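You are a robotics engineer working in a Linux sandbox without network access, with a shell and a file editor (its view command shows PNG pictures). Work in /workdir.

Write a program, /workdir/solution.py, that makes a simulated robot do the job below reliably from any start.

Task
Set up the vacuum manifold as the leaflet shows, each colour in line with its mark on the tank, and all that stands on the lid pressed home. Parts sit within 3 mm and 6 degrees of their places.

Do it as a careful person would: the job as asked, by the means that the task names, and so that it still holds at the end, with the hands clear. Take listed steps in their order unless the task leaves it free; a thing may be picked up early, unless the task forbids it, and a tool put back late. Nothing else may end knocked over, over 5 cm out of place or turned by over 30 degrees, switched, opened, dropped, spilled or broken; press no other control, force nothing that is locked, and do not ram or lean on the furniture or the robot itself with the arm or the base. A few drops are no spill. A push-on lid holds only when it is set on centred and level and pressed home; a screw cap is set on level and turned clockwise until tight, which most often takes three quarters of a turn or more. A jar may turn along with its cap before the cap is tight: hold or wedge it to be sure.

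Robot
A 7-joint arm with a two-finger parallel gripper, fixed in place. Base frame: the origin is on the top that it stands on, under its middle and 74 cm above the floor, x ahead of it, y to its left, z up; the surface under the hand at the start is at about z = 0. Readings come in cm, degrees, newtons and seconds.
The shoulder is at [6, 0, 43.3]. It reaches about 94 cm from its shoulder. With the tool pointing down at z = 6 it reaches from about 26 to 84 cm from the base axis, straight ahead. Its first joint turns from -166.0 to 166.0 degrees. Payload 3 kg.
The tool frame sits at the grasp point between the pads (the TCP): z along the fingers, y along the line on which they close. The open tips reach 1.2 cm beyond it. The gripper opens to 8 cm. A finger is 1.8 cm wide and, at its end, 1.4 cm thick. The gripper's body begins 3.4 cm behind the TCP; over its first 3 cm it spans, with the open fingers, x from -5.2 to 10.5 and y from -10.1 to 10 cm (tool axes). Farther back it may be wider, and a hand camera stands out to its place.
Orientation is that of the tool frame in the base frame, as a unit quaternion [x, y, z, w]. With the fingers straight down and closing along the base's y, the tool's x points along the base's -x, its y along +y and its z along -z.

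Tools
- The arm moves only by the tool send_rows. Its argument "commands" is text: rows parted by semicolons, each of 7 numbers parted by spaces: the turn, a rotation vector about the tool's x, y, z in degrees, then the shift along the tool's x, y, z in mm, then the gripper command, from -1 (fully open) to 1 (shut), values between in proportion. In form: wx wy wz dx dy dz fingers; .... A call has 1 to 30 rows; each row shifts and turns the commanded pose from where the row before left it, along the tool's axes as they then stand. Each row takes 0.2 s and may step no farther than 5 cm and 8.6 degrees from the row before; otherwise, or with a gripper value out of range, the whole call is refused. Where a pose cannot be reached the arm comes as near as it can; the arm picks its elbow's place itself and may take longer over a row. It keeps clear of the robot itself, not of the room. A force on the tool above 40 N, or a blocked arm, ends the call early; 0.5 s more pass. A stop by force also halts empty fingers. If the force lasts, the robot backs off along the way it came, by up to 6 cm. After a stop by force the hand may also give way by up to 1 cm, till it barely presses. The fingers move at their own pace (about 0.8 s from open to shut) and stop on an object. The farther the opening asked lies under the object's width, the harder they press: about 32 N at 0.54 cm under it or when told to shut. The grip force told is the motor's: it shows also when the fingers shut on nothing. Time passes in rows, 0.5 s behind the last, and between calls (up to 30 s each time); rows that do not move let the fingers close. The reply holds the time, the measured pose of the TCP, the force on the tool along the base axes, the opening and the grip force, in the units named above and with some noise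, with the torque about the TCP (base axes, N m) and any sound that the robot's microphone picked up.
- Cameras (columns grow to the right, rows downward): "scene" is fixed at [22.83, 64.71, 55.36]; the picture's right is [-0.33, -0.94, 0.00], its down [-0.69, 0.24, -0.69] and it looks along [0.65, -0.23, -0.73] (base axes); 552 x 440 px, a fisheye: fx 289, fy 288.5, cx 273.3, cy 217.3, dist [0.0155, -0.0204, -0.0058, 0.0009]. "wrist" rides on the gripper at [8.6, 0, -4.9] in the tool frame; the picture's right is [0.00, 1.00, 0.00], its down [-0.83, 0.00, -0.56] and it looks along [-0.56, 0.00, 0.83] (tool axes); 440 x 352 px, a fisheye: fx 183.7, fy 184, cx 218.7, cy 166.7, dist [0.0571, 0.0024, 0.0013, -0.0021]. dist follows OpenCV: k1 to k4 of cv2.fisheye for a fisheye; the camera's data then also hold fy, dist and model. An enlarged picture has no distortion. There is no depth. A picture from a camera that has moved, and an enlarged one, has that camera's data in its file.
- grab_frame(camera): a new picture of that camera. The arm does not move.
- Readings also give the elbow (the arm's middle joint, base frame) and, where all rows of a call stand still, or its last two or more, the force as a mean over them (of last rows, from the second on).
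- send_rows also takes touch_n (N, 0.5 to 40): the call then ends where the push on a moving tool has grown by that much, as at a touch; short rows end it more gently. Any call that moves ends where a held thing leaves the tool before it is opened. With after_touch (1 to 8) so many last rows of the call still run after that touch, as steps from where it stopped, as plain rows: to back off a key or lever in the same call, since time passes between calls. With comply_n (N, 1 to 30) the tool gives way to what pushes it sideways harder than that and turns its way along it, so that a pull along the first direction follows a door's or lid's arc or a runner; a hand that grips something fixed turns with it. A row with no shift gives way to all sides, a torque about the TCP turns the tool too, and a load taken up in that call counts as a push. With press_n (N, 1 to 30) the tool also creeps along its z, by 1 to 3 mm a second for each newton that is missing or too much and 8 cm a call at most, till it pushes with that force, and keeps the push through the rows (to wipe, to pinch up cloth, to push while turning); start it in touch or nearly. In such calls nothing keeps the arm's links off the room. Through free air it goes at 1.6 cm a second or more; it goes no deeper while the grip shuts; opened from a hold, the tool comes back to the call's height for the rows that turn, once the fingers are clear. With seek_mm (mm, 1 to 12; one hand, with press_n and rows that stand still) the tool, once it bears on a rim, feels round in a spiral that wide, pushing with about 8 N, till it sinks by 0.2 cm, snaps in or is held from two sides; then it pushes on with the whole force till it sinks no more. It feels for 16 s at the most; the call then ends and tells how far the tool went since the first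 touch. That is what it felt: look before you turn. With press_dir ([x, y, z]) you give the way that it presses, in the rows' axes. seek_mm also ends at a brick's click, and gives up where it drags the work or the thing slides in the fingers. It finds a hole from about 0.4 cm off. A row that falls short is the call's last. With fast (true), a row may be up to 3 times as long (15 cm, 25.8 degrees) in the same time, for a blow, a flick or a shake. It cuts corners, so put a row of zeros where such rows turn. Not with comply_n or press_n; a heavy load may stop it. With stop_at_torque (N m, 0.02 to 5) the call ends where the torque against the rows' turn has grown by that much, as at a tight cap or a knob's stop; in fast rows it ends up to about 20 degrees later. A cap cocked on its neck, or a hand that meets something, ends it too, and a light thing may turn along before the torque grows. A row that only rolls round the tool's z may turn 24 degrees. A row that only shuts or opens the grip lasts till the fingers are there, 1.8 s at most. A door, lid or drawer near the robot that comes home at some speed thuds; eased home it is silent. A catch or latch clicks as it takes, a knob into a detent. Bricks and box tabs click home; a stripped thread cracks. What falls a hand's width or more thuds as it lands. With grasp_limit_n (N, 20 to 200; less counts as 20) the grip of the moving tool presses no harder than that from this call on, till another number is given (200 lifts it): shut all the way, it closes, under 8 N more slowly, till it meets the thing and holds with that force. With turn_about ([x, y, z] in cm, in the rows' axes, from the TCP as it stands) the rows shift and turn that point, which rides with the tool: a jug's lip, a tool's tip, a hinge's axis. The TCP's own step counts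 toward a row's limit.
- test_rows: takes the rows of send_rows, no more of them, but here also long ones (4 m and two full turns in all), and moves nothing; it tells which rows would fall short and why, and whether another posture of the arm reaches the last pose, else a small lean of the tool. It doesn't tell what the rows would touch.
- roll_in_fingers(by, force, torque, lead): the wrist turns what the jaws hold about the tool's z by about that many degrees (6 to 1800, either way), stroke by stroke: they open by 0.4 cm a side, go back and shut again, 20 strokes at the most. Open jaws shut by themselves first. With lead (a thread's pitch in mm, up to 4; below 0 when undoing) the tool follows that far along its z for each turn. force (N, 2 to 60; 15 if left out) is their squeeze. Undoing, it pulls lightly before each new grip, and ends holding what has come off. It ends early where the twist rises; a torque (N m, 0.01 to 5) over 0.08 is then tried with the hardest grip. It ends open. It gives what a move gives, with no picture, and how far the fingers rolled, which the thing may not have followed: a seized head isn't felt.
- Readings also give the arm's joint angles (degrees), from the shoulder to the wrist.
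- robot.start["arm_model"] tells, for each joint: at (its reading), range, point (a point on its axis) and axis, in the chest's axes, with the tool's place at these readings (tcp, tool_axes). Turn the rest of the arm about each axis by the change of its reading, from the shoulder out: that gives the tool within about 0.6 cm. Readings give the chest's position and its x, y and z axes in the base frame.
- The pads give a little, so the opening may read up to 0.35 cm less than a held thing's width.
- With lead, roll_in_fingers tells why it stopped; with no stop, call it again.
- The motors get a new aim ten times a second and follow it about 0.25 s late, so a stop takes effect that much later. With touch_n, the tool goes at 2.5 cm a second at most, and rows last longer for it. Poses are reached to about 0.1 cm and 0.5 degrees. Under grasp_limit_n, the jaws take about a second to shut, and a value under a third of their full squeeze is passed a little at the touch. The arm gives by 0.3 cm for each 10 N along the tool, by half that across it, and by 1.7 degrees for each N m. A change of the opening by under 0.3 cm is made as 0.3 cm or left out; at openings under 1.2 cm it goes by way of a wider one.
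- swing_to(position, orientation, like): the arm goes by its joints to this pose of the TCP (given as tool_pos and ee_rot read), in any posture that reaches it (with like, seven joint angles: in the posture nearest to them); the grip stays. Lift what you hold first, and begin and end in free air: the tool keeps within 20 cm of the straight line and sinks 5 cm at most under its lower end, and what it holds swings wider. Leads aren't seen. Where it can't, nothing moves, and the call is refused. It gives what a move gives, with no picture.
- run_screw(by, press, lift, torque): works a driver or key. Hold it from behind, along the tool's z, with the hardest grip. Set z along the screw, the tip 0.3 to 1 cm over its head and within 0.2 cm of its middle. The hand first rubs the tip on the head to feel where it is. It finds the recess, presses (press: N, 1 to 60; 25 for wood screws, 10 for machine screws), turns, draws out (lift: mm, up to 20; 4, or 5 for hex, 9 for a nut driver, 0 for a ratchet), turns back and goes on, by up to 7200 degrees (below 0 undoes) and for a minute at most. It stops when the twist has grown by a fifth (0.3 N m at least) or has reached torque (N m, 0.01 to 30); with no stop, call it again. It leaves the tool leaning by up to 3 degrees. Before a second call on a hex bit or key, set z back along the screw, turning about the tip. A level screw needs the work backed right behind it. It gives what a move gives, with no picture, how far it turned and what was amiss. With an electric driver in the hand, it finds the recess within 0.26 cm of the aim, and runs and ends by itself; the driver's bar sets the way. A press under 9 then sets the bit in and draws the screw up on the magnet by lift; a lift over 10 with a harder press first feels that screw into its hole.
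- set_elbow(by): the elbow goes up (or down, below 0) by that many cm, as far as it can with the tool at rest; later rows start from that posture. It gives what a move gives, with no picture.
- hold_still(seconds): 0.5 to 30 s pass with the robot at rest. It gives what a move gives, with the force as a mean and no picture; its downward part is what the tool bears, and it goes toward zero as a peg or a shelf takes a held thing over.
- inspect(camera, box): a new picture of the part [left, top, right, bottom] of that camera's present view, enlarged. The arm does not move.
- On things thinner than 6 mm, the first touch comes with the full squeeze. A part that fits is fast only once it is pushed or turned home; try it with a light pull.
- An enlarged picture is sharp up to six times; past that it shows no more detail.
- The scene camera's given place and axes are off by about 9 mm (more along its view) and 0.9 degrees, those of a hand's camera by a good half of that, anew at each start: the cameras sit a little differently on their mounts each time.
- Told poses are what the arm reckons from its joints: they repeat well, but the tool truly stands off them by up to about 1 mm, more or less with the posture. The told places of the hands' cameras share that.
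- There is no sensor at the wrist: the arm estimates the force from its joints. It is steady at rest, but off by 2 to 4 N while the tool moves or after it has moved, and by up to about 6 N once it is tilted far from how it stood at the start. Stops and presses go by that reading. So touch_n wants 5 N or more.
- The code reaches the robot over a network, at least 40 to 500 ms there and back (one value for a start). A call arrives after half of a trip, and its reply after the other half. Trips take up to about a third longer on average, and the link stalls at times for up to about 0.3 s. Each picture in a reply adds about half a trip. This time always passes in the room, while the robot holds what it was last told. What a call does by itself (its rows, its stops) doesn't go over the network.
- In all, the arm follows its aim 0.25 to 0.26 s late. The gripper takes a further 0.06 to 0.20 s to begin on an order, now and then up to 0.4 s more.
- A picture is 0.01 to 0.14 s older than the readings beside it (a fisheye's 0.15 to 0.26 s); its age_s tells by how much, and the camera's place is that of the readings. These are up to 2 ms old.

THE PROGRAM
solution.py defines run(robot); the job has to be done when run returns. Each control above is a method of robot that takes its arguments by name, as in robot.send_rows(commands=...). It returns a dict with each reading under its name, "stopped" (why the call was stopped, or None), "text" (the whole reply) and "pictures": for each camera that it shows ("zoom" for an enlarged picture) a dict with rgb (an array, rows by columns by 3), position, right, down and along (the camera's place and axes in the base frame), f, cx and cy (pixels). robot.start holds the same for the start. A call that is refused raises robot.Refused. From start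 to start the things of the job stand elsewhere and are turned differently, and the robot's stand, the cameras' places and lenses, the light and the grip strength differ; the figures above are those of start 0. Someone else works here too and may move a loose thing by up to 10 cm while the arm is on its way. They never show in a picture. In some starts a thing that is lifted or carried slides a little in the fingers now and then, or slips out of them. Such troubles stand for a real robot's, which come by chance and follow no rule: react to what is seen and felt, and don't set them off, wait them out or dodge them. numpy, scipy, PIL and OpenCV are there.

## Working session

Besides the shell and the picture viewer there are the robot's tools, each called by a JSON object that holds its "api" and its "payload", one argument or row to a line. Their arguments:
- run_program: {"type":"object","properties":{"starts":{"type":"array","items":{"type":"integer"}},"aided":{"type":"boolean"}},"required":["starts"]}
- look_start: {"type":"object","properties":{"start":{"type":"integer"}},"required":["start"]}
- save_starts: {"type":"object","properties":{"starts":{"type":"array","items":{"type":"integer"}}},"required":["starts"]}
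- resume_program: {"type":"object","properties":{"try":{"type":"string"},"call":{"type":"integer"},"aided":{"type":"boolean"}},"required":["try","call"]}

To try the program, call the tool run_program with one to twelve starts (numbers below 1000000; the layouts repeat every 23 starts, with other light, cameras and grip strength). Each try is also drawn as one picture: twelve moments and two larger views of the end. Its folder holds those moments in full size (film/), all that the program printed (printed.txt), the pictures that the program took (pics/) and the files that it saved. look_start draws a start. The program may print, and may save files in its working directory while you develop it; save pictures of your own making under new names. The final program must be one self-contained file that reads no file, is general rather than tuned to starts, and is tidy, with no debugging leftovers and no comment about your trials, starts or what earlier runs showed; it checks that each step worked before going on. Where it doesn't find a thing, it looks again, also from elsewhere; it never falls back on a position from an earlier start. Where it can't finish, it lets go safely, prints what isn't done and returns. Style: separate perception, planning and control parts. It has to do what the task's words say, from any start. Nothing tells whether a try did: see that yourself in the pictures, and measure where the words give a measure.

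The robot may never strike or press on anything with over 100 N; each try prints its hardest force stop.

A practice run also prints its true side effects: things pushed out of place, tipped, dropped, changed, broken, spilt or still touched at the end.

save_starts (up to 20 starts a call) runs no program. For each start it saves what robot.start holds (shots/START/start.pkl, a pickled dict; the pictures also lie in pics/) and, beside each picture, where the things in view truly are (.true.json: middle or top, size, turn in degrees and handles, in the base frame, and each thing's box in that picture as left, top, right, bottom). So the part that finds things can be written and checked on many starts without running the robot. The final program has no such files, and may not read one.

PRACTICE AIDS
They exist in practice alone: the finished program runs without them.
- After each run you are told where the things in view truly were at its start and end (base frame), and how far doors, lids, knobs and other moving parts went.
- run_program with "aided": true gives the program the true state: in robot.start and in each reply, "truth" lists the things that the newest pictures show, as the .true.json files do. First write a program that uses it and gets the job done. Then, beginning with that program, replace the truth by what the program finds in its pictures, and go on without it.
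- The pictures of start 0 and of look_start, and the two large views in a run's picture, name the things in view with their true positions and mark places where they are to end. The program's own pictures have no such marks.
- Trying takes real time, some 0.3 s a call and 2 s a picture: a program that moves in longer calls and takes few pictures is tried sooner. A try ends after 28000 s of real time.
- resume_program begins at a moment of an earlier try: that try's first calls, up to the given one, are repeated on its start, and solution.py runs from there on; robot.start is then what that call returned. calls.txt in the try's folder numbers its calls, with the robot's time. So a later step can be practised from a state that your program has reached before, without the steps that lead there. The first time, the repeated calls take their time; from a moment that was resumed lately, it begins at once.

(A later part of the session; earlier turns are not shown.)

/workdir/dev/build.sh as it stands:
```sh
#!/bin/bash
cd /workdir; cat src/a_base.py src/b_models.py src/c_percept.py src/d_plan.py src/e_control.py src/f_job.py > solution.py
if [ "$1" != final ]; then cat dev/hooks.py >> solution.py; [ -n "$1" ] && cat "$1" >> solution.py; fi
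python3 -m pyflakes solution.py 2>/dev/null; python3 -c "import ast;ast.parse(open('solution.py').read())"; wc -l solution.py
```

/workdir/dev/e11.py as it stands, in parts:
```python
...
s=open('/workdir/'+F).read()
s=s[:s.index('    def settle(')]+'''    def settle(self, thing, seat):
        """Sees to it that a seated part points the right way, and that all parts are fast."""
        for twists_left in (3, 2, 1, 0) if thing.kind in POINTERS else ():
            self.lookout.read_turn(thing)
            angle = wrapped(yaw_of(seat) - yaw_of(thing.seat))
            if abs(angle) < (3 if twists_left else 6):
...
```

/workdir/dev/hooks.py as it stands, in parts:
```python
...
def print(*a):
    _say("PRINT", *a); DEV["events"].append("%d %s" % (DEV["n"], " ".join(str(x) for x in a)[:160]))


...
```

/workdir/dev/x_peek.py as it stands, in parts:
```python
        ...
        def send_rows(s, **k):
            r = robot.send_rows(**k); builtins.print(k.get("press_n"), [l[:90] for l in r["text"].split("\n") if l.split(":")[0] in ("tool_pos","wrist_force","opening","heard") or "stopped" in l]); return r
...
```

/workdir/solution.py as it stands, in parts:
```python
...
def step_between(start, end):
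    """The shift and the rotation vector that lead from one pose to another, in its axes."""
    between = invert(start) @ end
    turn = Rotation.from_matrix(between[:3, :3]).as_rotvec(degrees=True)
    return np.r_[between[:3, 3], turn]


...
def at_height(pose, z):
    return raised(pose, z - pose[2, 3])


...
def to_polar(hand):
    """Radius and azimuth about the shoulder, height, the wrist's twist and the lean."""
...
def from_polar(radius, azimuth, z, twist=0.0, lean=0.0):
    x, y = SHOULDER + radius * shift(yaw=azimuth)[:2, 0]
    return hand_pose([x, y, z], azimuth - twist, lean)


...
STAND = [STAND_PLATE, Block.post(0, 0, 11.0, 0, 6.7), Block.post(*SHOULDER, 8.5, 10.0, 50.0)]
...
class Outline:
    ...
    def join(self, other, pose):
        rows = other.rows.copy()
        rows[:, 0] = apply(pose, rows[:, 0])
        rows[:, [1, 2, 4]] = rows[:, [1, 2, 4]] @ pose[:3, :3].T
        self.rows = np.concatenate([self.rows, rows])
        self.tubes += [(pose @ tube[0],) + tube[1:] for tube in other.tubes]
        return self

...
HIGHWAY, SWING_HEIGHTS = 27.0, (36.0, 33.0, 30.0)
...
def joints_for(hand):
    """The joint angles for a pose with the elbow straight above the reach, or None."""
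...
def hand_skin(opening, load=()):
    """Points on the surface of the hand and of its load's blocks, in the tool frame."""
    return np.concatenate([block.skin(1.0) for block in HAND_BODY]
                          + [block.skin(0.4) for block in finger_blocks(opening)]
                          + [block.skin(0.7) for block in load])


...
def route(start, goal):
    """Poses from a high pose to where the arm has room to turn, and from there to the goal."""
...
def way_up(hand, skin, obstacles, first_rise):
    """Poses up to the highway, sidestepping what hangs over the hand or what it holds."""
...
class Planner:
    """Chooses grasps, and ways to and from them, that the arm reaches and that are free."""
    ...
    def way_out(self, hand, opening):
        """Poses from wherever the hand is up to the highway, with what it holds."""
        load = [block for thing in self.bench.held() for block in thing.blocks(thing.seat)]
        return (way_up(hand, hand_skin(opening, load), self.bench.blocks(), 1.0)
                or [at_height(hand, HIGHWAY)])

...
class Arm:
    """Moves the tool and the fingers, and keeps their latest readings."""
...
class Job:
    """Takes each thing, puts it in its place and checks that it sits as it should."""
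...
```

{"api": "run_program", "payload": {
  "starts": [324,325,326,327,328,329,330,331,332,333,334,335]
}}

```text
start 324: the program ran to its end; ended at 840 s after 472 calls; force stops 0; side effects: none; picture: runs/049_start324/film.png
truly, at the start (base frame, cm): manifold tank middle [51.0, -13.7, 4.3], turned 180.0 degrees; vial carrier middle [78.5, -14.5, 3.2], turned 154.0 degrees; manifold lid middle [19.6, -18.5, 1.9], turned 175.0 degrees; red vial middle [68.2, -1.6, 3.3], turned -171.0 degrees; yellow vial middle [78.1, 0.0, 3.3], turned -171.0 degrees; green vial middle [63.3, -2.4, 3.3], turned -171.0 degrees; blue vial middle [73.2, -0.8, 3.3], turned -171.0 degrees; red tap middle [72.2, 4.9, 2.9], turned -171.0 degrees; red cartridge middle [26.4, 1.1, 4.3], turned 163.0 degrees; yellow tap middle [62.4, 3.3, 2.9], turned -171.0 degrees; yellow cartridge middle [36.0, -1.8, 4.3], turned 163.0 degrees; green tap middle [77.2, 5.7, 2.9], turned -171.0 degrees; green cartridge middle [31.2, -0.4, 4.3], turned 163.0 degrees; blue tap middle [67.3, 4.1, 2.9], turned -171.0 degrees; blue cartridge middle [40.8, -3.2, 4.3], turned 163.0 degrees; black stopper middle [42.4, 2.1, 2.3], turned 163.0 degrees
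truly, at the end (base frame, cm): manifold tank middle [51.0, -13.7, 4.3], turned 180.0 degrees; vial carrier middle [52.1, -13.7, 4.4], turned 180.0 degrees; manifold lid middle [52.0, -13.7, 9.9], turned -180.0 degrees; red tap middle [58.8, -13.4, 11.7], turned -178.0 degrees; red cartridge middle [58.8, -13.7, 16.1], turned -161.0 degrees; yellow tap middle [55.6, -13.4, 11.7], turned -180.0 degrees; yellow cartridge middle [55.6, -13.7, 16.1], turned -180.0 degrees; green tap middle [48.4, -13.5, 11.7], turned -179.0 degrees; green cartridge middle [48.4, -13.8, 16.1], turned -179.0 degrees; blue tap middle [45.2, -13.5, 11.7], turned -180.0 degrees; blue cartridge middle [45.2, -13.8, 16.1], turned -163.0 degrees; black stopper middle [42.0, -13.8, 11.1], turned 101.0 degrees; vacuum gauge middle [52.0, -13.7, 12.6], turned 180.0 degrees; leaflet middle [42.5, -40.9, 13.3], turned -167.0 degrees; cartridge holder middle [34.4, 1.6, 0.9], turned 163.0 degrees; vial holder middle [70.3, 1.5, 0.9], turned -171.0 degrees
Trying again, because it slipped out of the fingers.
The manifold is set up.

start 325: the program ran to its end; ended at 694 s after 424 calls; force stops 0; side effects: none; picture: runs/049_start325/film.png
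truly, at the start (base frame, cm): manifold tank middle [53.4, -8.6, 4.3], turned -164.0 degrees; vial carrier middle [84.7, -10.2, 3.2], turned -156.0 degrees; manifold lid middle [23.3, -11.0, 1.9], turned -167.0 degrees; red vial middle [70.2, 7.6, 3.3], turned -170.0 degrees; yellow vial middle [80.1, 9.3, 3.3], turned -170.0 degrees; green vial middle [65.3, 6.8, 3.3], turned -170.0 degrees; blue vial middle [75.1, 8.5, 3.3], turned -170.0 degrees; red tap middle [74.2, 14.2, 2.9], turned -170.0 degrees; red cartridge middle [26.2, 10.5, 4.3], turned 159.0 degrees; yellow tap middle [64.3, 12.5, 2.9], turned -170.0 degrees; yellow cartridge middle [35.5, 7.0, 4.3], turned 159.0 degrees; green tap middle [79.1, 15.0, 2.9], turned -170.0 degrees; green cartridge middle [30.8, 8.8, 4.3], turned 159.0 degrees; blue tap middle [69.3, 13.3, 2.9], turned -170.0 degrees; blue cartridge middle [40.2, 5.3, 4.3], turned 159.0 degrees; black stopper middle [42.1, 10.4, 2.3], turned 159.0 degrees
truly, at the end (base frame, cm): manifold tank middle [53.4, -8.6, 4.3], turned -164.0 degrees; vial carrier middle [54.5, -8.2, 4.4], turned -163.0 degrees; manifold lid middle [54.2, -8.2, 9.9], turned -164.0 degrees; red tap middle [60.7, -6.0, 11.7], turned -164.0 degrees; red cartridge middle [60.8, -6.2, 16.1], turned -164.0 degrees; yellow tap middle [57.6, -6.9, 11.7], turned -163.0 degrees; yellow cartridge middle [57.7, -7.1, 16.1], turned -164.0 degrees; green tap middle [50.7, -8.9, 11.7], turned -164.0 degrees; green cartridge middle [50.8, -9.2, 16.1], turned -163.0 degrees; blue tap middle [47.6, -9.8, 11.7], turned -164.0 degrees; blue cartridge middle [47.7, -10.1, 16.1], turned -164.0 degrees; black stopper middle [44.6, -11.0, 11.1], turned 120.0 degrees; vacuum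 gauge middle [54.2, -8.2, 12.6], turned -163.0 degrees; leaflet middle [56.0, -30.6, 13.3], turned -177.0 degrees; cartridge holder middle [34.1, 10.5, 0.9], turned 159.0 degrees
The manifold is set up.

start 326: the program ran to its end; ended at 749 s after 432 calls; force stops 0; side effects: none; picture: runs/049_start326/film.png
truly, at the start (base frame, cm): manifold tank middle [50.1, 25.1, 4.3], turned -130.0 degrees; vial carrier middle [70.1, 46.1, 3.2], turned -135.0 degrees; manifold lid middle [30.2, 0.6, 1.9], turned -138.0 degrees; red vial middle [51.4, 49.1, 3.3], turned -161.0 degrees; yellow vial middle [60.8, 52.4, 3.3], turned -161.0 degrees; green vial middle [46.7, 47.4, 3.3], turned -161.0 degrees; blue vial middle [56.1, 50.7, 3.3], turned -161.0 degrees; red tap middle [54.2, 56.2, 2.9], turned -161.0 degrees; red cartridge middle [23.6, 16.5, 4.3], turned -130.0 degrees; yellow tap middle [44.7, 52.9, 2.9], turned -161.0 degrees; yellow cartridge middle [30.0, 24.2, 4.3], turned -130.0 degrees; green tap middle [58.9, 57.8, 2.9], turned -161.0 degrees; green cartridge middle [26.8, 20.3, 4.3], turned -130.0 degrees; blue tap middle [49.5, 54.5, 2.9], turned -161.0 degrees; blue cartridge middle [33.2, 28.0, 4.3], turned -130.0 degrees; black stopper middle [29.0, 31.5, 2.3], turned -130.0 degrees
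truly, at the end (base frame, cm): manifold tank middle [50.1, 25.1, 4.3], turned -130.0 degrees; vial carrier middle [50.7, 25.9, 4.4], turned -130.0 degrees; manifold lid middle [50.8, 25.7, 9.9], turned -130.0 degrees; red tap middle [54.9, 31.1, 11.7], turned -130.0 degrees; red cartridge middle [55.1, 30.9, 16.1], turned -111.0 degrees; yellow cartridge middle [53.1, 28.5, 16.1], turned -128.0 degrees; green tap middle [48.2, 23.1, 11.7], turned -129.0 degrees; green cartridge middle [48.5, 22.9, 16.1], turned -128.0 degrees; blue tap middle [46.2, 20.6, 11.7], turned -129.0 degrees; blue cartridge middle [46.4, 20.4, 16.1], turned -102.0 degrees; black stopper middle [57.1, 33.4, 11.1], turned -175.0 degrees; black stopper middle [44.4, 18.0, 11.1], turned 154.0 degrees; vacuum gauge middle [50.8, 25.7, 12.6], turned -130.0 degrees; leaflet middle [67.9, 13.9, 13.3], turned -136.0 degrees; cartridge holder middle [26.3, 24.0, 0.9], turned -130.0 degrees
Trying again, because it slipped out of the fingers.
The manifold is set up.

start 327: the program ran to its end; ended at 764 s after 458 calls; force stops 0; side effects: none; picture: runs/049_start327/film.png
truly, at the start (base frame, cm): manifold tank middle [50.0, 25.9, 4.3], turned -148.0 degrees; vial carrier middle [70.1, 45.7, 3.2], turned -130.0 degrees; manifold lid middle [30.4, 0.7, 1.9], turned -128.0 degrees; red vial middle [59.5, 52.2, 3.3], turned -148.0 degrees; yellow vial middle [68.0, 57.4, 3.3], turned -148.0 degrees; green vial middle [55.2, 49.5, 3.3], turned -148.0 degrees; blue vial middle [63.7, 54.8, 3.3], turned -148.0 degrees; red tap middle [60.7, 59.7, 2.9], turned -148.0 degrees; red cartridge middle [24.1, 21.2, 4.3], turned -134.0 degrees; yellow tap middle [52.2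, 54.4, 2.9], turned -148.0 degrees; yellow cartridge middle [31.1, 28.4, 4.3], turned -134.0 degrees; green tap middle [64.9, 62.3, 2.9], turned -148.0 degrees; green cartridge middle [27.6, 24.8, 4.3], turned -134.0 degrees; blue tap middle [56.4, 57.1, 2.9], turned -148.0 degrees; blue cartridge middle [34.6, 32.0, 4.3], turned -134.0 degrees; black stopper middle [30.7, 35.8, 2.3], turned -134.0 degrees
truly, at the end (base frame, cm): manifold tank middle [50.0, 25.9, 4.3], turned -148.0 degrees; vial carrier middle [50.9, 26.6, 4.4], turned -148.0 degrees; manifold lid middle [50.8, 26.5, 9.9], turned -148.0 degrees; blue vial middle [45.1, 23.0, 4.5], turned -12.0 degrees; red tap middle [56.4, 30.4, 11.7], turned -148.0 degrees; red cartridge middle [56.6, 30.2, 16.1], turned -148.0 degrees; yellow cartridge middle [53.8, 28.5, 16.1], turned -131.0 degrees; green tap middle [47.6, 24.9, 11.7], turned -148.0 degrees; green cartridge middle [47.8, 24.6, 16.1], turned -148.0 degrees; blue tap middle [44.9, 23.1, 11.7], turned -148.0 degrees; blue cartridge middle [45.1, 22.9, 16.1], turned 167.0 degrees; black stopper middle [59.3, 31.9, 11.1], turned 167.0 degrees; black stopper middle [42.3, 21.2, 11.1], turned 137.0 degrees; vacuum gauge middle [50.8, 26.5, 12.6], turned -148.0 degrees; leaflet middle [68.5, 14.6, 13.3], turned -140.0 degrees; cartridge holder middle [27.4, 28.5, 0.9], turned -134.0 degrees
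The manifold is set up.

start 328: the program ran to its end; ended at 756 s after 408 calls; force stops 0; side effects: none; picture: runs/049_start328/film.png
truly, at the start (base frame, cm): manifold tank middle [54.9, -17.9, 4.3], turned 178.0 degrees; vial carrier middle [85.6, -17.1, 3.2], turned 165.0 degrees; manifold lid middle [22.4, -24.5, 1.9], turned -179.0 degrees; red vial middle [70.7, -6.7, 3.3], turned -174.0 degrees; yellow vial middle [80.7, -5.7, 3.3], turned -174.0 degrees; green vial middle [65.8, -7.2, 3.3], turned -174.0 degrees; blue vial middle [75.7, -6.2, 3.3], turned -174.0 degrees; red tap middle [75.1, -0.4, 2.9], turned -174.0 degrees; red cartridge middle [27.3, -3.1, 4.3], turned -168.0 degrees; yellow tap middle [65.2, -1.5, 2.9], turned -174.0 degrees; yellow cartridge middle [37.1, -0.9, 4.3], turned -168.0 degrees; green tap middle [80.1, 0.1, 2.9], turned -174.0 degrees; green cartridge middle [32.2, -2.0, 4.3], turned -168.0 degrees; blue tap middle [70.1, -1.0, 2.9], turned -174.0 degrees; blue cartridge middle [42.0, 0.1, 4.3], turned -168.0 degrees; black stopper middle [40.8, 5.5, 2.3], turned -168.0 degrees
truly, at the end (base frame, cm): manifold tank middle [54.9, -17.9, 4.3], turned 178.0 degrees; vial carrier middle [56.0, -18.0, 4.4], turned 178.0 degrees; manifold lid middle [55.8, -18.0, 9.9], turned 178.0 degrees; red tap middle [62.6, -18.0, 11.7], turned 178.0 degrees; red cartridge middle [62.6, -18.3, 16.1], turned 178.0 degrees; yellow tap middle [59.4, -17.9, 11.7], turned 178.0 degrees; yellow cartridge middle [59.4, -18.2, 16.1], turned 178.0 degrees; green tap middle [52.2, -17.6, 11.7], turned 178.0 degrees; green cartridge middle [52.2, -17.9, 16.1], turned -22.0 degrees; blue tap middle [49.0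, -17.5, 11.7], turned 177.0 degrees; blue cartridge middle [49.0, -17.8, 16.1], turned 176.0 degrees; black stopper middle [45.8, -17.7, 11.1], turned 102.0 degrees; vacuum gauge middle [55.8, -18.0, 12.6], turned 178.0 degrees; leaflet middle [43.5, -44.2, 13.3], turned -178.0 degrees; cartridge holder middle [34.0, 1.2, 0.9], turned -168.0 degrees; vial holder middle [72.9, -3.7, 0.9], turned -174.0 degrees
The manifold is set up.

start 329: the program ran to its end; ended at 683 s after 405 calls; force stops 0; side effects: none; picture: runs/049_start329/film.png
truly, at the start (base frame, cm): manifold tank middle [51.7, -19.4, 4.3], turned 161.0 degrees; vial carrier middle [80.6, -27.8, 3.2], turned -144.0 degrees; manifold lid middle [21.4, -18.6, 1.9], turned -148.0 degrees; red vial middle [70.3, -4.1, 3.3], turned -168.0 degrees; yellow vial middle [80.1, -2.0, 3.3], turned -168.0 degrees; green vial middle [65.4, -5.1, 3.3], turned -168.0 degrees; blue vial middle [75.2, -3.0, 3.3], turned -168.0 degrees; red tap middle [74.0, 2.6, 2.9], turned -168.0 degrees; red cartridge middle [28.4, -4.7, 4.3], turned -171.0 degrees; yellow tap middle [64.2, 0.5, 2.9], turned -168.0 degrees; yellow cartridge middle [38.2, -3.1, 4.3], turned -171.0 degrees; green tap middle [78.9, 3.7, 2.9], turned -168.0 degrees; green cartridge middle [33.3, -3.9, 4.3], turned -171.0 degrees; blue tap middle [69.1, 1.6, 2.9], turned -168.0 degrees; blue cartridge middle [43.2, -2.3, 4.3], turned -171.0 degrees; black stopper middle [42.3, 3.2, 2.3], turned -171.0 degrees
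truly, at the end (base frame, cm): manifold tank middle [51.7, -19.4, 4.3], turned 161.0 degrees; vial carrier middle [52.8, -19.7, 4.4], turned 161.0 degrees; manifold lid middle [52.6, -19.7, 9.9], turned 161.0 degrees; red cartridge middle [59.0, -21.9, 16.1], turned -22.0 degrees; yellow cartridge middle [56.0, -20.9, 16.1], turned 161.0 degrees; green tap middle [49.3, -18.2, 11.7], turned 161.0 degrees; green cartridge middle [49.2, -18.5, 16.1], turned 161.0 degrees; blue tap middle [46.3, -17.2, 11.7], turned 161.0 degrees; blue cartridge middle [46.2, -17.4, 16.1], turned -172.0 degrees; black stopper middle [43.1, -16.4, 11.1], turned 86.0 degrees; vacuum gauge middle [52.6, -19.7, 12.6], turned 161.0 degrees; leaflet middle [46.7, -42.5, 13.3], turned -178.0 degrees; cartridge holder middle [35.3, -0.8, 0.9], turned -171.0 degrees
The manifold is set up.

start 330: the program ran to its end; ended at 759 s after 402 calls; force stops 0; side effects: none; picture: runs/049_start330/film.png
truly, at the start (base frame, cm): manifold tank middle [23.3, -51.4, 4.3], turned 134.0 degrees; vial carrier middle [46.7, -67.0, 3.2], turned 117.0 degrees; manifold lid middle [4.2, -29.4, 1.9], turned 140.0 degrees; red vial middle [47.4, -48.8, 3.3], turned 119.0 degrees; yellow vial middle [52.3, -57.5, 3.3], turned 119.0 degrees; green vial middle [44.9, -44.4, 3.3], turned 119.0 degrees; blue vial middle [49.9, -53.1, 3.3], turned 119.0 degrees; red tap middle [54.9, -50.3, 2.9], turned 119.0 degrees; red cartridge middle [13.3, -22.8, 4.3], turned 129.0 degrees; yellow tap middle [50.0, -41.6, 2.9], turned 119.0 degrees; yellow cartridge middle [19.6, -30.5, 4.3], turned 129.0 degrees; green tap middle [57.4, -54.6, 2.9], turned 119.0 degrees; green cartridge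 middle [16.4, -26.7, 4.3], turned 129.0 degrees; blue tap middle [52.4, -45.9, 2.9], turned 119.0 degrees; blue cartridge middle [22.8, -34.4, 4.3], turned 129.0 degrees; black stopper middle [23.9, -27.0, 2.3], turned 129.0 degrees
truly, at the end (base frame, cm): manifold tank middle [23.3, -51.5, 4.3], turned 134.0 degrees; vial carrier middle [24.0, -52.4, 4.4], turned 134.0 degrees; manifold lid middle [23.8, -52.2, 9.9], turned 134.0 degrees; red cartridge middle [28.5, -57.1, 16.1], turned -46.0 degrees; yellow cartridge middle [26.3, -54.8, 16.1], turned 134.0 degrees; green tap middle [21.5, -49.4, 11.7], turned 134.0 degrees; green cartridge middle [21.3, -49.6, 16.1], turned 135.0 degrees; blue tap middle [19.3, -47.1, 11.7], turned 134.0 degrees; blue cartridge middle [19.1, -47.3, 16.1], turned 156.0 degrees; black stopper middle [16.9, -45.0, 11.1], turned 58.0 degrees; vacuum gauge middle [23.8, -52.2, 12.6], turned 133.0 degrees; leaflet middle [13.4, -73.6, 13.3], turned 134.0 degrees; cartridge holder middle [20.1, -26.9, 0.9], turned 129.0 degrees
The manifold is set up.

start 331: the program ran to its end; ended at 781 s after 413 calls; force stops 0; side effects: none; picture: runs/049_start331/film.png
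truly, at the start (base frame, cm): manifold tank middle [51.8, -6.4, 4.3], turned -173.0 degrees; vial carrier middle [82.0, -6.2, 3.2], turned 159.0 degrees; manifold lid middle [22.7, -12.4, 1.9], turned 166.0 degrees; red vial middle [67.5, 10.2, 3.3], turned -176.0 degrees; yellow vial middle [77.4, 11.0, 3.3], turned -176.0 degrees; green vial middle [62.5, 9.9, 3.3], turned -176.0 degrees; blue vial middle [72.5, 10.6, 3.3], turned -176.0 degrees; red tap middle [72.0, 16.4, 2.9], turned -176.0 degrees; red cartridge middle [30.0, 10.0, 4.3], turned 161.0 degrees; yellow tap middle [62.1, 15.6, 2.9], turned -176.0 degrees; yellow cartridge middle [39.4, 6.7, 4.3], turned 161.0 degrees; green tap middle [77.0, 16.7, 2.9], turned -176.0 degrees; green cartridge middle [34.7, 8.4, 4.3], turned 161.0 degrees; blue tap middle [67.0, 16.0, 2.9], turned -176.0 degrees; blue cartridge middle [44.1, 5.1, 4.3], turned 161.0 degrees; black stopper middle [46.0, 10.2, 2.3], turned 161.0 degrees
truly, at the end (base frame, cm): manifold tank middle [51.9, -6.4, 4.3], turned -173.0 degrees; vial carrier middle [52.7, -6.3, 4.4], turned -174.0 degrees; manifold lid middle [52.7, -6.3, 9.9], turned -173.0 degrees; red vial middle [59.5, -5.5, 4.5], turned 126.0 degrees; yellow vial middle [56.2, -5.9, 4.5], turned 142.0 degrees; green vial middle [49.2, -6.6, 4.5], turned -129.0 degrees; blue vial middle [45.9, -7.0, 4.5], turned 142.0 degrees; red tap middle [59.5, -5.2, 11.7], turned -175.0 degrees; red cartridge middle [59.5, -5.5, 16.1], turned -175.0 degrees; yellow tap middle [56.3, -5.6, 11.7], turned -173.0 degrees; yellow cartridge middle [56.3, -5.9, 16.1], turned -173.0 degrees; green tap middle [49.1, -6.4, 11.7], turned -173.0 degrees; green cartridge middle [49.2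, -6.7, 16.1], turned -174.0 degrees; blue tap middle [46.0, -6.8, 11.7], turned -173.0 degrees; blue cartridge middle [46.0, -7.1, 16.1], turned -147.0 degrees; black stopper middle [62.7, -5.1, 11.1], turned 142.0 degrees
The manifold is set up.

start 332: the program ran to its end; ended at 213 s after 132 calls; force stops 0; side effects: none; picture: runs/049_start332/film.png
truly, at the start (base frame, cm): manifold tank middle [51.2, 25.1, 4.3], turned -145.0 degrees; vial carrier middle [72.3, 47.5, 3.2], turned -142.0 degrees; manifold lid middle [28.6, 2.7, 1.9], turned -144.0 degrees; red vial middle [44.1, 42.5, 3.3], turned -148.0 degrees; yellow vial middle [52.6, 47.8, 3.3], turned -148.0 degrees; green vial middle [39.9, 39.8, 3.3], turned -148.0 degrees; blue vial middle [48.3, 45.1, 3.3], turned -148.0 degrees; red tap middle [45.3, 50.0, 2.9], turned -148.0 degrees; red cartridge middle [19.9, 18.7, 4.3], turned -140.0 degrees; yellow tap middle [36.8, 44.7, 2.9], turned -148.0 degrees; yellow cartridge middle [27.5, 25.1, 4.3], turned -140.0 degrees; green tap middle [49.5, 52.7, 2.9], turned -148.0 degrees; green cartridge middle [23.7, 21.9, 4.3], turned -140.0 degrees; blue tap middle [41.0, 47.4, 2.9], turned -148.0 degrees; blue cartridge middle [31.4, 28.4, 4.3], turned -140.0 degrees; black stopper middle [27.8, 32.6, 2.3], turned -140.0 degrees
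truly, at the end (base frame, cm): manifold tank middle [51.2, 25.1, 4.3], turned -145.0 degrees; vial carrier middle [52.2, 25.7, 4.4], turned -145.0 degrees; manifold lid middle [26.4, 9.5, 1.9], turned -132.0 degrees; red vial middle [57.8, 29.6, 4.5], turned 155.0 degrees; yellow vial middle [55.1, 27.7, 4.5], turned 170.0 degrees; green vial middle [49.3, 23.6, 4.5], turned -100.0 degrees; blue vial middle [46.7, 21.8, 4.5], turned 170.0 degrees; red tap middle [45.3, 50.0, 2.9], turned -148.0 degrees; red cartridge middle [19.9, 18.7, 4.3], turned -140.0 degrees; yellow tap middle [36.8, 44.7, 2.9], turned -148.0 degrees; yellow cartridge middle [27.5, 25.1, 4.3], turned -140.0 degrees; green tap middle [49.5, 52.7, 2.9], turned -148.0 degrees; green cartridge middle [23.7, 21.9, 4.3], turned -140.0 degrees; blue tap middle [41.0, 47.4, 2.9], turned -148.0 degrees; blue cartridge middle [31.4, 28.4, 4.3], turned -140.0 degrees; black stopper middle [27.8, 32.6, 2.3], turned -140.0 degrees
Trying again, because the lid is not where it was.
Trying again, because it slipped out of the fingers.
Trying again, because the arm fell short of its aim.
Trying again, because the arm fell short of its aim.
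Trying again, because the arm fell short of its aim.
Trying again, because the arm fell short of its aim.
Trying again, because the arm fell short of its aim.
Trying again, because the arm fell short of its aim.
Stopped, because the lid could not be put in its place. Not in place: lid, gauge, stopper, stopper, red tap, yellow tap, green tap, blue tap, red cartridge, yellow cartridge, green cartridge, blue cartridge.
The hand is not clear of the work, because the arm fell short of its aim.

start 333: the program ran to its end; ended at 691 s after 415 calls; force stops 0; side effects: none; picture: runs/049_start333/film.png
truly, at the start (base frame, cm): manifold tank middle [53.0, -7.3, 4.3], turned 178.0 degrees; vial carrier middle [81.5, -9.5, 3.2], turned 171.0 degrees; manifold lid middle [23.1, -12.5, 1.9], turned 171.0 degrees; red vial middle [65.9, 7.2, 3.3], turned 164.0 degrees; yellow vial middle [75.5, 4.5, 3.3], turned 164.0 degrees; green vial middle [61.1, 8.6, 3.3], turned 164.0 degrees; blue vial middle [70.7, 5.9, 3.3], turned 164.0 degrees; red tap middle [72.3, 11.4, 2.9], turned 164.0 degrees; red cartridge middle [29.0, 8.0, 4.3], turned 162.0 degrees; yellow tap middle [62.6, 14.2, 2.9], turned 164.0 degrees; yellow cartridge middle [38.5, 5.0, 4.3], turned 162.0 degrees; green tap middle [77.1, 10.1, 2.9], turned 164.0 degrees; green cartridge middle [33.8, 6.5, 4.3], turned 162.0 degrees; blue tap middle [67.5, 12.8, 2.9], turned 164.0 degrees; blue cartridge middle [43.3, 3.4, 4.3], turned 162.0 degrees; black stopper middle [45.0, 8.7, 2.3], turned 162.0 degrees
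truly, at the end (base frame, cm): manifold tank middle [53.0, -7.3, 4.3], turned 178.0 degrees; vial carrier middle [54.2, -7.3, 4.4], turned 178.0 degrees; manifold lid middle [53.9, -7.2, 9.9], turned 178.0 degrees; red tap middle [60.7, -7.2, 11.7], turned 176.0 degrees; red cartridge middle [60.7, -7.4, 16.1], turned 176.0 degrees; yellow tap middle [57.5, -7.0, 11.7], turned 179.0 degrees; yellow cartridge middle [57.5, -7.3, 16.1], turned 178.0 degrees; green tap middle [50.3, -6.8, 11.7], turned 178.0 degrees; green cartridge middle [50.3, -7.1, 16.1], turned 178.0 degrees; blue tap middle [47.1, -6.7, 11.7], turned 178.0 degrees; blue cartridge middle [47.1, -7.0, 16.1], turned -158.0 degrees; black stopper middle [63.9, -7.6, 11.1], turned 133.0 degrees; black stopper middle [43.9, -6.9, 11.1], turned 103.0 degrees; vacuum gauge middle [53.9, -7.2, 12.6], turned 177.0 degrees; cartridge holder middle [37.0, 8.4, 0.9], turned 162.0 degrees; leaflet middle [68.2, -32.3, 13.3], turned -179.0 degrees
Trying again, because the lid is not where it was.
The manifold is set up.

start 334: the program ran to its end; ended at 664 s after 400 calls; force stops 0; side effects: none; picture: runs/049_start334/film.png
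truly, at the start (base frame, cm): manifold tank middle [24.1, -49.3, 4.3], turned 119.0 degrees; vial carrier middle [41.0, -71.5, 3.2], turned 160.0 degrees; manifold lid middle [3.3, -27.4, 1.9], turned 116.0 degrees; red vial middle [42.1, -44.4, 3.3], turned 137.0 degrees; yellow vial middle [49.4, -51.3, 3.3], turned 137.0 degrees; green vial middle [38.4, -41.0, 3.3], turned 137.0 degrees; blue vial middle [45.7, -47.8, 3.3], turned 137.0 degrees; red tap middle [49.7, -43.6, 2.9], turned 137.0 degrees; red cartridge middle [15.8, -21.9, 4.3], turned 134.0 degrees; yellow tap middle [42.4, -36.8, 2.9], turned 137.0 degrees; yellow cartridge middle [22.8, -29.0, 4.3], turned 134.0 degrees; green tap middle [53.3, -47.1, 2.9], turned 137.0 degrees; green cartridge middle [19.3, -25.5, 4.3], turned 134.0 degrees; blue tap middle [46.1, -40.2, 2.9], turned 137.0 degrees; blue cartridge middle [26.3, -32.6, 4.3], turned 134.0 degrees; black stopper middle [26.8, -25.2, 2.3], turned 134.0 degrees
truly, at the end (base frame, cm): manifold tank middle [24.1, -49.3, 4.3], turned 119.0 degrees; manifold lid middle [24.4, -50.1, 9.9], turned 119.0 degrees; red cartridge middle [27.8, -56.0, 16.1], turned -59.0 degrees; yellow cartridge middle [26.2, -53.3, 16.1], turned 119.0 degrees; green tap middle [22.9, -46.8, 11.7], turned 119.0 degrees; green cartridge middle [22.7, -47.0, 16.1], turned 119.0 degrees; blue tap middle [21.4, -44.1, 11.7], turned 119.0 degrees; blue cartridge middle [21.1, -44.2, 16.1], turned 144.0 degrees; black stopper middle [19.5, -41.4, 11.1], turned 44.0 degrees; vacuum gauge middle [24.4, -50.1, 12.6], turned 119.0 degrees; leaflet middle [6.9, -65.9, 13.3], turned 134.0 degrees; cartridge holder middle [23.1, -25.3, 0.9], turned 134.0 degrees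; vial holder middle [45.8, -44.1, 0.9], turned 137.0 degrees
The manifold is set up.

start 335: the program ran to its end; ended at 759 s after 437 calls; force stops 0; side effects: none; picture: runs/049_start335/film.png
truly, at the start (base frame, cm): manifold tank middle [48.8, 23.9, 4.3], turned -135.0 degrees; vial carrier middle [69.8, 46.3, 3.2], turned -129.0 degrees; manifold lid middle [29.3, 3.2, 1.9], turned -137.0 degrees; red vial middle [49.0, 43.2, 3.3], turned -147.0 degrees; yellow vial middle [57.4, 48.6, 3.3], turned -147.0 degrees; green vial middle [44.8, 40.5, 3.3], turned -147.0 degrees; blue vial middle [53.2, 45.9, 3.3], turned -147.0 degrees; red tap middle [50.0, 50.8, 2.9], turned -147.0 degrees; red cartridge middle [22.5, 17.3, 4.3], turned -145.0 degrees; yellow tap middle [41.6, 45.4, 2.9], turned -147.0 degrees; yellow cartridge middle [30.7, 23.0, 4.3], turned -145.0 degrees; green tap middle [54.2, 53.5, 2.9], turned -147.0 degrees; green cartridge middle [26.6, 20.2, 4.3], turned -145.0 degrees; blue tap middle [45.8, 48.1, 2.9], turned -147.0 degrees; blue cartridge middle [34.8, 25.9, 4.3], turned -145.0 degrees; black stopper middle [31.6, 30.4, 2.3], turned -145.0 degrees
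truly, at the end (base frame, cm): manifold tank middle [48.8, 23.9, 4.3], turned -135.0 degrees; vial carrier middle [49.6, 24.7, 4.4], turned -135.0 degrees; manifold lid middle [49.4, 24.5, 9.9], turned -135.0 degrees; red tap middle [53.9, 29.6, 11.7], turned -135.0 degrees; red cartridge middle [54.2, 29.4, 16.1], turned -134.0 degrees; yellow tap middle [51.7, 27.3, 11.7], turned -134.0 degrees; yellow cartridge middle [51.9, 27.1, 16.1], turned -134.0 degrees; green tap middle [46.6, 22.2, 11.7], turned -134.0 degrees; green cartridge middle [46.9, 22.0, 16.1], turned -134.0 degrees; blue tap middle [44.4, 19.9, 11.7], turned -134.0 degrees; blue cartridge middle [44.6, 19.7, 16.1], turned -107.0 degrees; black stopper middle [56.4, 31.7, 11.1], turned 180.0 degrees; black stopper middle [42.4, 17.4, 11.1], turned 147.0 degrees; vacuum gauge middle [49.4, 24.5, 12.6], turned -137.0 degrees; leaflet middle [67.2, 12.5, 13.3], turned -146.0 degrees; cartridge holder middle [27.1, 23.8, 0.9], turned -145.0 degrees
Trying again, because it slipped out of the fingers.
Trying again, because it slipped out of the fingers.
The manifold is set up.
```

```bash
cd /workdir; cat runs/049_start332/printed.txt; tail -45 runs/049_start332/calls.txt; ls runs/049_start332/pics | tail -24; ls runs/049_start332/film; cmp solution.py runs/049_start332/solution.py && echo same
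```

```text
Trying again, because the lid is not where it was.
Trying again, because it slipped out of the fingers.
Trying again, because the arm fell short of its aim.
Trying again, because the arm fell short of its aim.
Trying again, because the arm fell short of its aim.
Trying again, because the arm fell short of its aim.
Trying again, because the arm fell short of its aim.
Trying again, because the arm fell short of its aim.
Stopped, because the lid could not be put in its place. Not in place: lid, gauge, stopper, stopper, red tap, yellow tap, green tap, blue tap, red cartridge, yellow cartridge, green cartridge, blue cartridge.
The hand is not clear of the work, because the arm fell short of its aim.
88 131.4 s send_rows
89 133.8 s send_rows
90 135.2 s send_rows
91 137.0 s send_rows
92 137.1 s inspect
93 140.5 s send_rows
94 144.8 s send_rows
95 144.9 s inspect
96 148.4 s send_rows
97 149.3 s send_rows
98 149.4 s inspect
99 152.1 s send_rows
100 155.1 s send_rows
101 155.2 s inspect
102 155.4 s inspect
103 157.8 s send_rows
104 157.8 s inspect
105 158.0 s inspect
106 159.2 s send_rows
107 161.6 s send_rows
108 163.1 s send_rows
109 164.8 s send_rows
110 164.9 s inspect
111 167.5 s send_rows
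112 168.8 s swing_to
113 175.3 s send_rows
114 179.7 s send_rows
115 179.8 s inspect
116 183.2 s send_rows
117 189.8 s send_rows
118 189.8 s grab_frame
119 191.7 s inspect
120 194.2 s swing_to
121 199.8 s send_rows
122 199.8 s inspect
123 203.3 s send_rows
124 204.9 s send_rows
125 207.1 s send_rows
126 207.8 s send_rows
127 208.6 s send_rows
128 209.4 s send_rows
129 210.2 s send_rows
130 211.0 s send_rows
131 211.7 s send_rows
132 212.5 s send_rows
112_zoom.json
112_zoom.png
116_zoom.json
116_zoom.png
119_zoom.json
119_zoom.png
123_zoom.json
123_zoom.png
124_zoom.json
124_zoom.png
126_zoom.json
126_zoom.png
127_zoom.json
127_zoom.png
133_zoom.json
133_zoom.png
139_zoom.json
139_zoom.png
143_wrist.json
143_wrist.png
144_zoom.json
144_zoom.png
148_zoom.json
148_zoom.png
00_0s.png
01_21s.png
02_35s.png
03_53s.png
04_66s.png
05_85s.png
06_99s.png
07_120s.png
08_135s.png
09_165s.png
10_190s.png
11_213s.png
same
```

View /workdir/runs/049_start332/film.png

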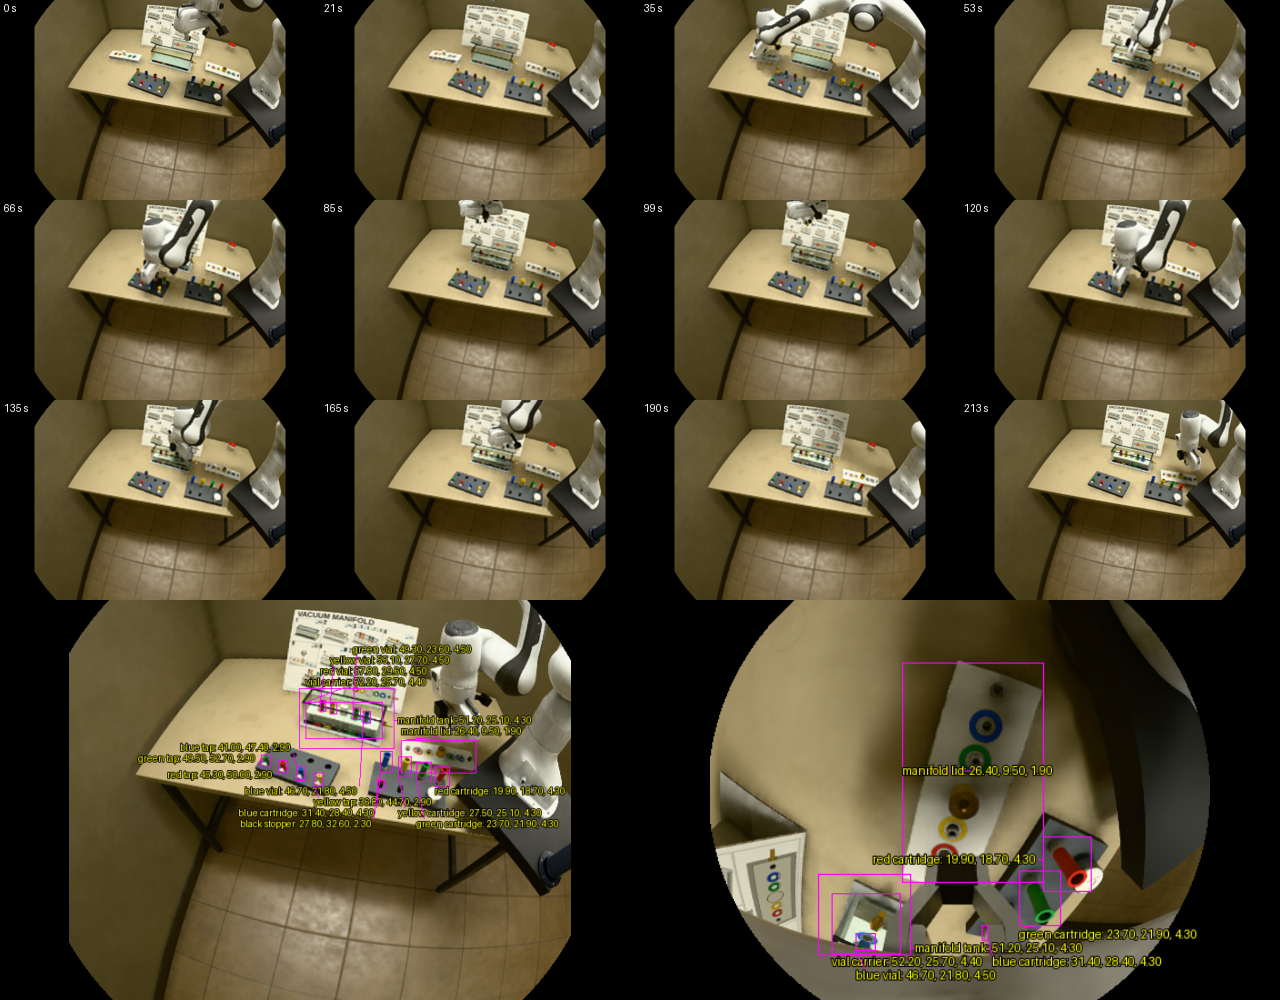

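```bash
cd /workdir; cp solution.py dev/final_049.py; cat > dev/x_short.py <<'E'


def _run2(self):
    arm, robot = self.arm, self.arm.robot.r
    builtins.print(robot.start["text"])
    builtins.print("polar", to_polar(arm.pose), "model", joints_for(arm.pose))
    goal = from_polar(46, 25, 40, 0, -20)
    way = self.planner.way_out(arm.aim, arm.opening) if arm.aim[2, 3] < HIGHWAY - 1 else []
    to_room, onward = route(way[-1] if way else arm.aim, goal)
    for p in way + to_room: builtins.print("   ", to_polar(p))
    chain = [arm.aim] + way + to_room
    steps = [step_between(*pair) for pair in itertools.pairwise(chain)]
    rows = ";".join(" ".join(f"{x:.4f}" for x in [*s[3:], *(10 * s[:3]), 0]) for s in steps)
    builtins.print(robot.test_rows(commands=rows)["text"])
    builtins.print(robot.send_rows(commands=rows)["text"])
Job.run = _run2
Planner.way_out = lambda self, hand, opening: way_up(hand, hand_skin(opening), STAND, 1.0) or [at_height(hand, HIGHWAY)]
E
dev/build.sh dev/x_short.py
```

```text
2289 solution.py
```

{"api": "resume_program", "payload": {
  "try": "049_start332",
  "call": 125,
  "aided": true
}}

```text
start 332: the program crashed; ended at 207 s after 0 calls; force stops 0; side effects: none; picture: runs/050_start332/film.png
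truly, at the start (base frame, cm): manifold tank middle [51.2, 25.1, 4.3], turned -145.0 degrees; vial carrier middle [72.3, 47.5, 3.2], turned -142.0 degrees; manifold lid middle [28.6, 2.7, 1.9], turned -144.0 degrees; red vial middle [44.1, 42.5, 3.3], turned -148.0 degrees; yellow vial middle [52.6, 47.8, 3.3], turned -148.0 degrees; green vial middle [39.9, 39.8, 3.3], turned -148.0 degrees; blue vial middle [48.3, 45.1, 3.3], turned -148.0 degrees; red tap middle [45.3, 50.0, 2.9], turned -148.0 degrees; red cartridge middle [19.9, 18.7, 4.3], turned -140.0 degrees; yellow tap middle [36.8, 44.7, 2.9], turned -148.0 degrees; yellow cartridge middle [27.5, 25.1, 4.3], turned -140.0 degrees; green tap middle [49.5, 52.7, 2.9], turned -148.0 degrees; green cartridge middle [23.7, 21.9, 4.3], turned -140.0 degrees; blue tap middle [41.0, 47.4, 2.9], turned -148.0 degrees; blue cartridge middle [31.4, 28.4, 4.3], turned -140.0 degrees; black stopper middle [27.8, 32.6, 2.3], turned -140.0 degrees
truly, at the end (base frame, cm): manifold tank middle [51.2, 25.1, 4.3], turned -145.0 degrees; vial carrier middle [52.2, 25.7, 4.4], turned -145.0 degrees; manifold lid middle [26.4, 9.5, 1.9], turned -132.0 degrees; red vial middle [57.8, 29.6, 4.5], turned 155.0 degrees; yellow vial middle [55.1, 27.7, 4.5], turned 170.0 degrees; green vial middle [49.3, 23.6, 4.5], turned -100.0 degrees; blue vial middle [46.7, 21.8, 4.5], turned 170.0 degrees; red tap middle [45.3, 50.0, 2.9], turned -148.0 degrees; red cartridge middle [19.9, 18.7, 4.3], turned -140.0 degrees; yellow tap middle [36.8, 44.7, 2.9], turned -148.0 degrees; yellow cartridge middle [27.5, 25.1, 4.3], turned -140.0 degrees; green tap middle [49.5, 52.7, 2.9], turned -148.0 degrees; green cartridge middle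 [23.7, 21.9, 4.3], turned -140.0 degrees; blue tap middle [41.0, 47.4, 2.9], turned -148.0 degrees; blue cartridge middle [31.4, 28.4, 4.3], turned -140.0 degrees; black stopper middle [27.8, 32.6, 2.3], turned -140.0 degrees
Traceback (most recent call last):
  File "solution.py", line 2267, in run
    for t in DEV["job"].bench.things:
             ^^^^^^^^^^^^^^^^
AttributeError: 'NoneType' object has no attribute 'bench'
```

```bash
cd /workdir; cat > dev/x_short.py <<'E'


def run(robot):
    np.set_printoptions(precision=1, suppress=True)
    arm = Arm(robot)
    print(robot.start["text"])
    print("polar", to_polar(arm.pose), "model", joints_for(arm.pose))
    goal = from_polar(46, 25, 40, 0, -20)
    way = (way_up(arm.aim, hand_skin(arm.opening), STAND, 1.0) or [at_height(arm.aim, HIGHWAY)]) if arm.aim[2, 3] < HIGHWAY - 1 else []
    to_room, onward = route(way[-1] if way else arm.aim, goal)
    for p in way + to_room: print("   ", to_polar(p), joints_for(p))
    chain = [arm.aim] + way + to_room
    steps = [step_between(*pair) for pair in itertools.pairwise(chain)]
    rows = ";".join(" ".join(f"{x:.4f}" for x in [*s[3:], *(10 * s[:3]), 0]) for s in steps)
    print(robot.test_rows(commands=rows)["text"])
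    print(robot.send_rows(commands=rows)["text"])
E
cat dev/final_049.py dev/x_short.py > solution.py
```

```text
(no output)
```

{"api": "resume_program", "payload": {
  "try": "049_start332",
  "call": 125,
  "aided": true
}}

```text
start 332: the program crashed; ended at 207 s after 2 calls; force stops 0; side effects: none; picture: runs/051_start332/film.png
truly, at the start (base frame, cm): manifold tank middle [51.2, 25.1, 4.3], turned -145.0 degrees; vial carrier middle [72.3, 47.5, 3.2], turned -142.0 degrees; manifold lid middle [28.6, 2.7, 1.9], turned -144.0 degrees; red vial middle [44.1, 42.5, 3.3], turned -148.0 degrees; yellow vial middle [52.6, 47.8, 3.3], turned -148.0 degrees; green vial middle [39.9, 39.8, 3.3], turned -148.0 degrees; blue vial middle [48.3, 45.1, 3.3], turned -148.0 degrees; red tap middle [45.3, 50.0, 2.9], turned -148.0 degrees; red cartridge middle [19.9, 18.7, 4.3], turned -140.0 degrees; yellow tap middle [36.8, 44.7, 2.9], turned -148.0 degrees; yellow cartridge middle [27.5, 25.1, 4.3], turned -140.0 degrees; green tap middle [49.5, 52.7, 2.9], turned -148.0 degrees; green cartridge middle [23.7, 21.9, 4.3], turned -140.0 degrees; blue tap middle [41.0, 47.4, 2.9], turned -148.0 degrees; blue cartridge middle [31.4, 28.4, 4.3], turned -140.0 degrees; black stopper middle [27.8, 32.6, 2.3], turned -140.0 degrees
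truly, at the end (base frame, cm): manifold tank middle [51.2, 25.1, 4.3], turned -145.0 degrees; vial carrier middle [52.2, 25.7, 4.4], turned -145.0 degrees; manifold lid middle [26.4, 9.5, 1.9], turned -132.0 degrees; red vial middle [57.8, 29.6, 4.5], turned 155.0 degrees; yellow vial middle [55.1, 27.7, 4.5], turned 170.0 degrees; green vial middle [49.3, 23.6, 4.5], turned -100.0 degrees; blue vial middle [46.7, 21.8, 4.5], turned 170.0 degrees; red tap middle [45.3, 50.0, 2.9], turned -148.0 degrees; red cartridge middle [19.9, 18.7, 4.3], turned -140.0 degrees; yellow tap middle [36.8, 44.7, 2.9], turned -148.0 degrees; yellow cartridge middle [27.5, 25.1, 4.3], turned -140.0 degrees; green tap middle [49.5, 52.7, 2.9], turned -148.0 degrees; green cartridge middle [23.7, 21.9, 4.3], turned -140.0 degrees; blue tap middle [41.0, 47.4, 2.9], turned -148.0 degrees; blue cartridge middle [31.4, 28.4, 4.3], turned -140.0 degrees; black stopper middle [27.8, 32.6, 2.3], turned -140.0 degrees
time_s: 207.1
tool_pos: [26.96, 9.37, 12.1]
ee_rot: [-0.531, 0.836, -0.073, -0.116]
wrist_force: [-0.3, -2.1, -1.8]
torque: [0.14, 0.03, 0.02]
opening: 0.0
finger_force: 24.8
joint angles: [-11.8, 12.1, 26.6, 169.4, -60.4, 20.2, 10.3]
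elbow: [20.31, 0.81, 72.69]
joints allow a turn about the tool's z of: [110.0, -120.0]
chest position: [-0.01, -0.0, 43.3]
chest axes: [[1.0, 0.0, 0.0], [0.0, 1.0, 0.0], [0.0, 0.0, 1.0]]
stopped in row 9: the held thing left the tool; the commanded pose is now the measured one
polar [ 23.   24.1  12.1 -40.7 -15.8] model [ 18.4  10.1   0.  171.1 -48.4  15.    2. ]
    [ 23.   24.1  27.  -40.7 -15.8] None
    [ 26.4  24.1  27.  -40.7 -15.8] [ 29.  -26.9   0.  170.8 -11.3  49.6 -28. ]
    [ 29.8  24.1  27.  -40.7 -15.8] [ 28.4 -19.9   0.  165.  -11.9  48.3 -28. ]
    [ 33.2  24.1  27.  -40.7 -15.8] [ 27.9 -13.7   0.  159.1 -12.3  48.  -28. ]
    [ 36.6  24.1  27.  -40.7 -15.8] [ 27.5  -8.    0.  153.  -12.6  48.4 -28. ]
    [ 40.   24.1  27.  -40.7 -15.8] [ 27.4  -2.8   0.  146.8 -12.   49.2 -29. ]
would fall short: row 1, 2, 3, 4 (row 1: the arm would meet the robot's body; short by 14.0 cm and 0.0 degrees; another posture of the arm reaches the last pose)
Traceback (most recent call last):
  File "solution.py", line 2103, in run
    print(robot.send_rows(commands=rows)["text"])
          ~~~~~~~~~~~~~~~^^^^^^^^^^^^^^^
Refused: row 1 steps farther than a row can; nothing moved
```

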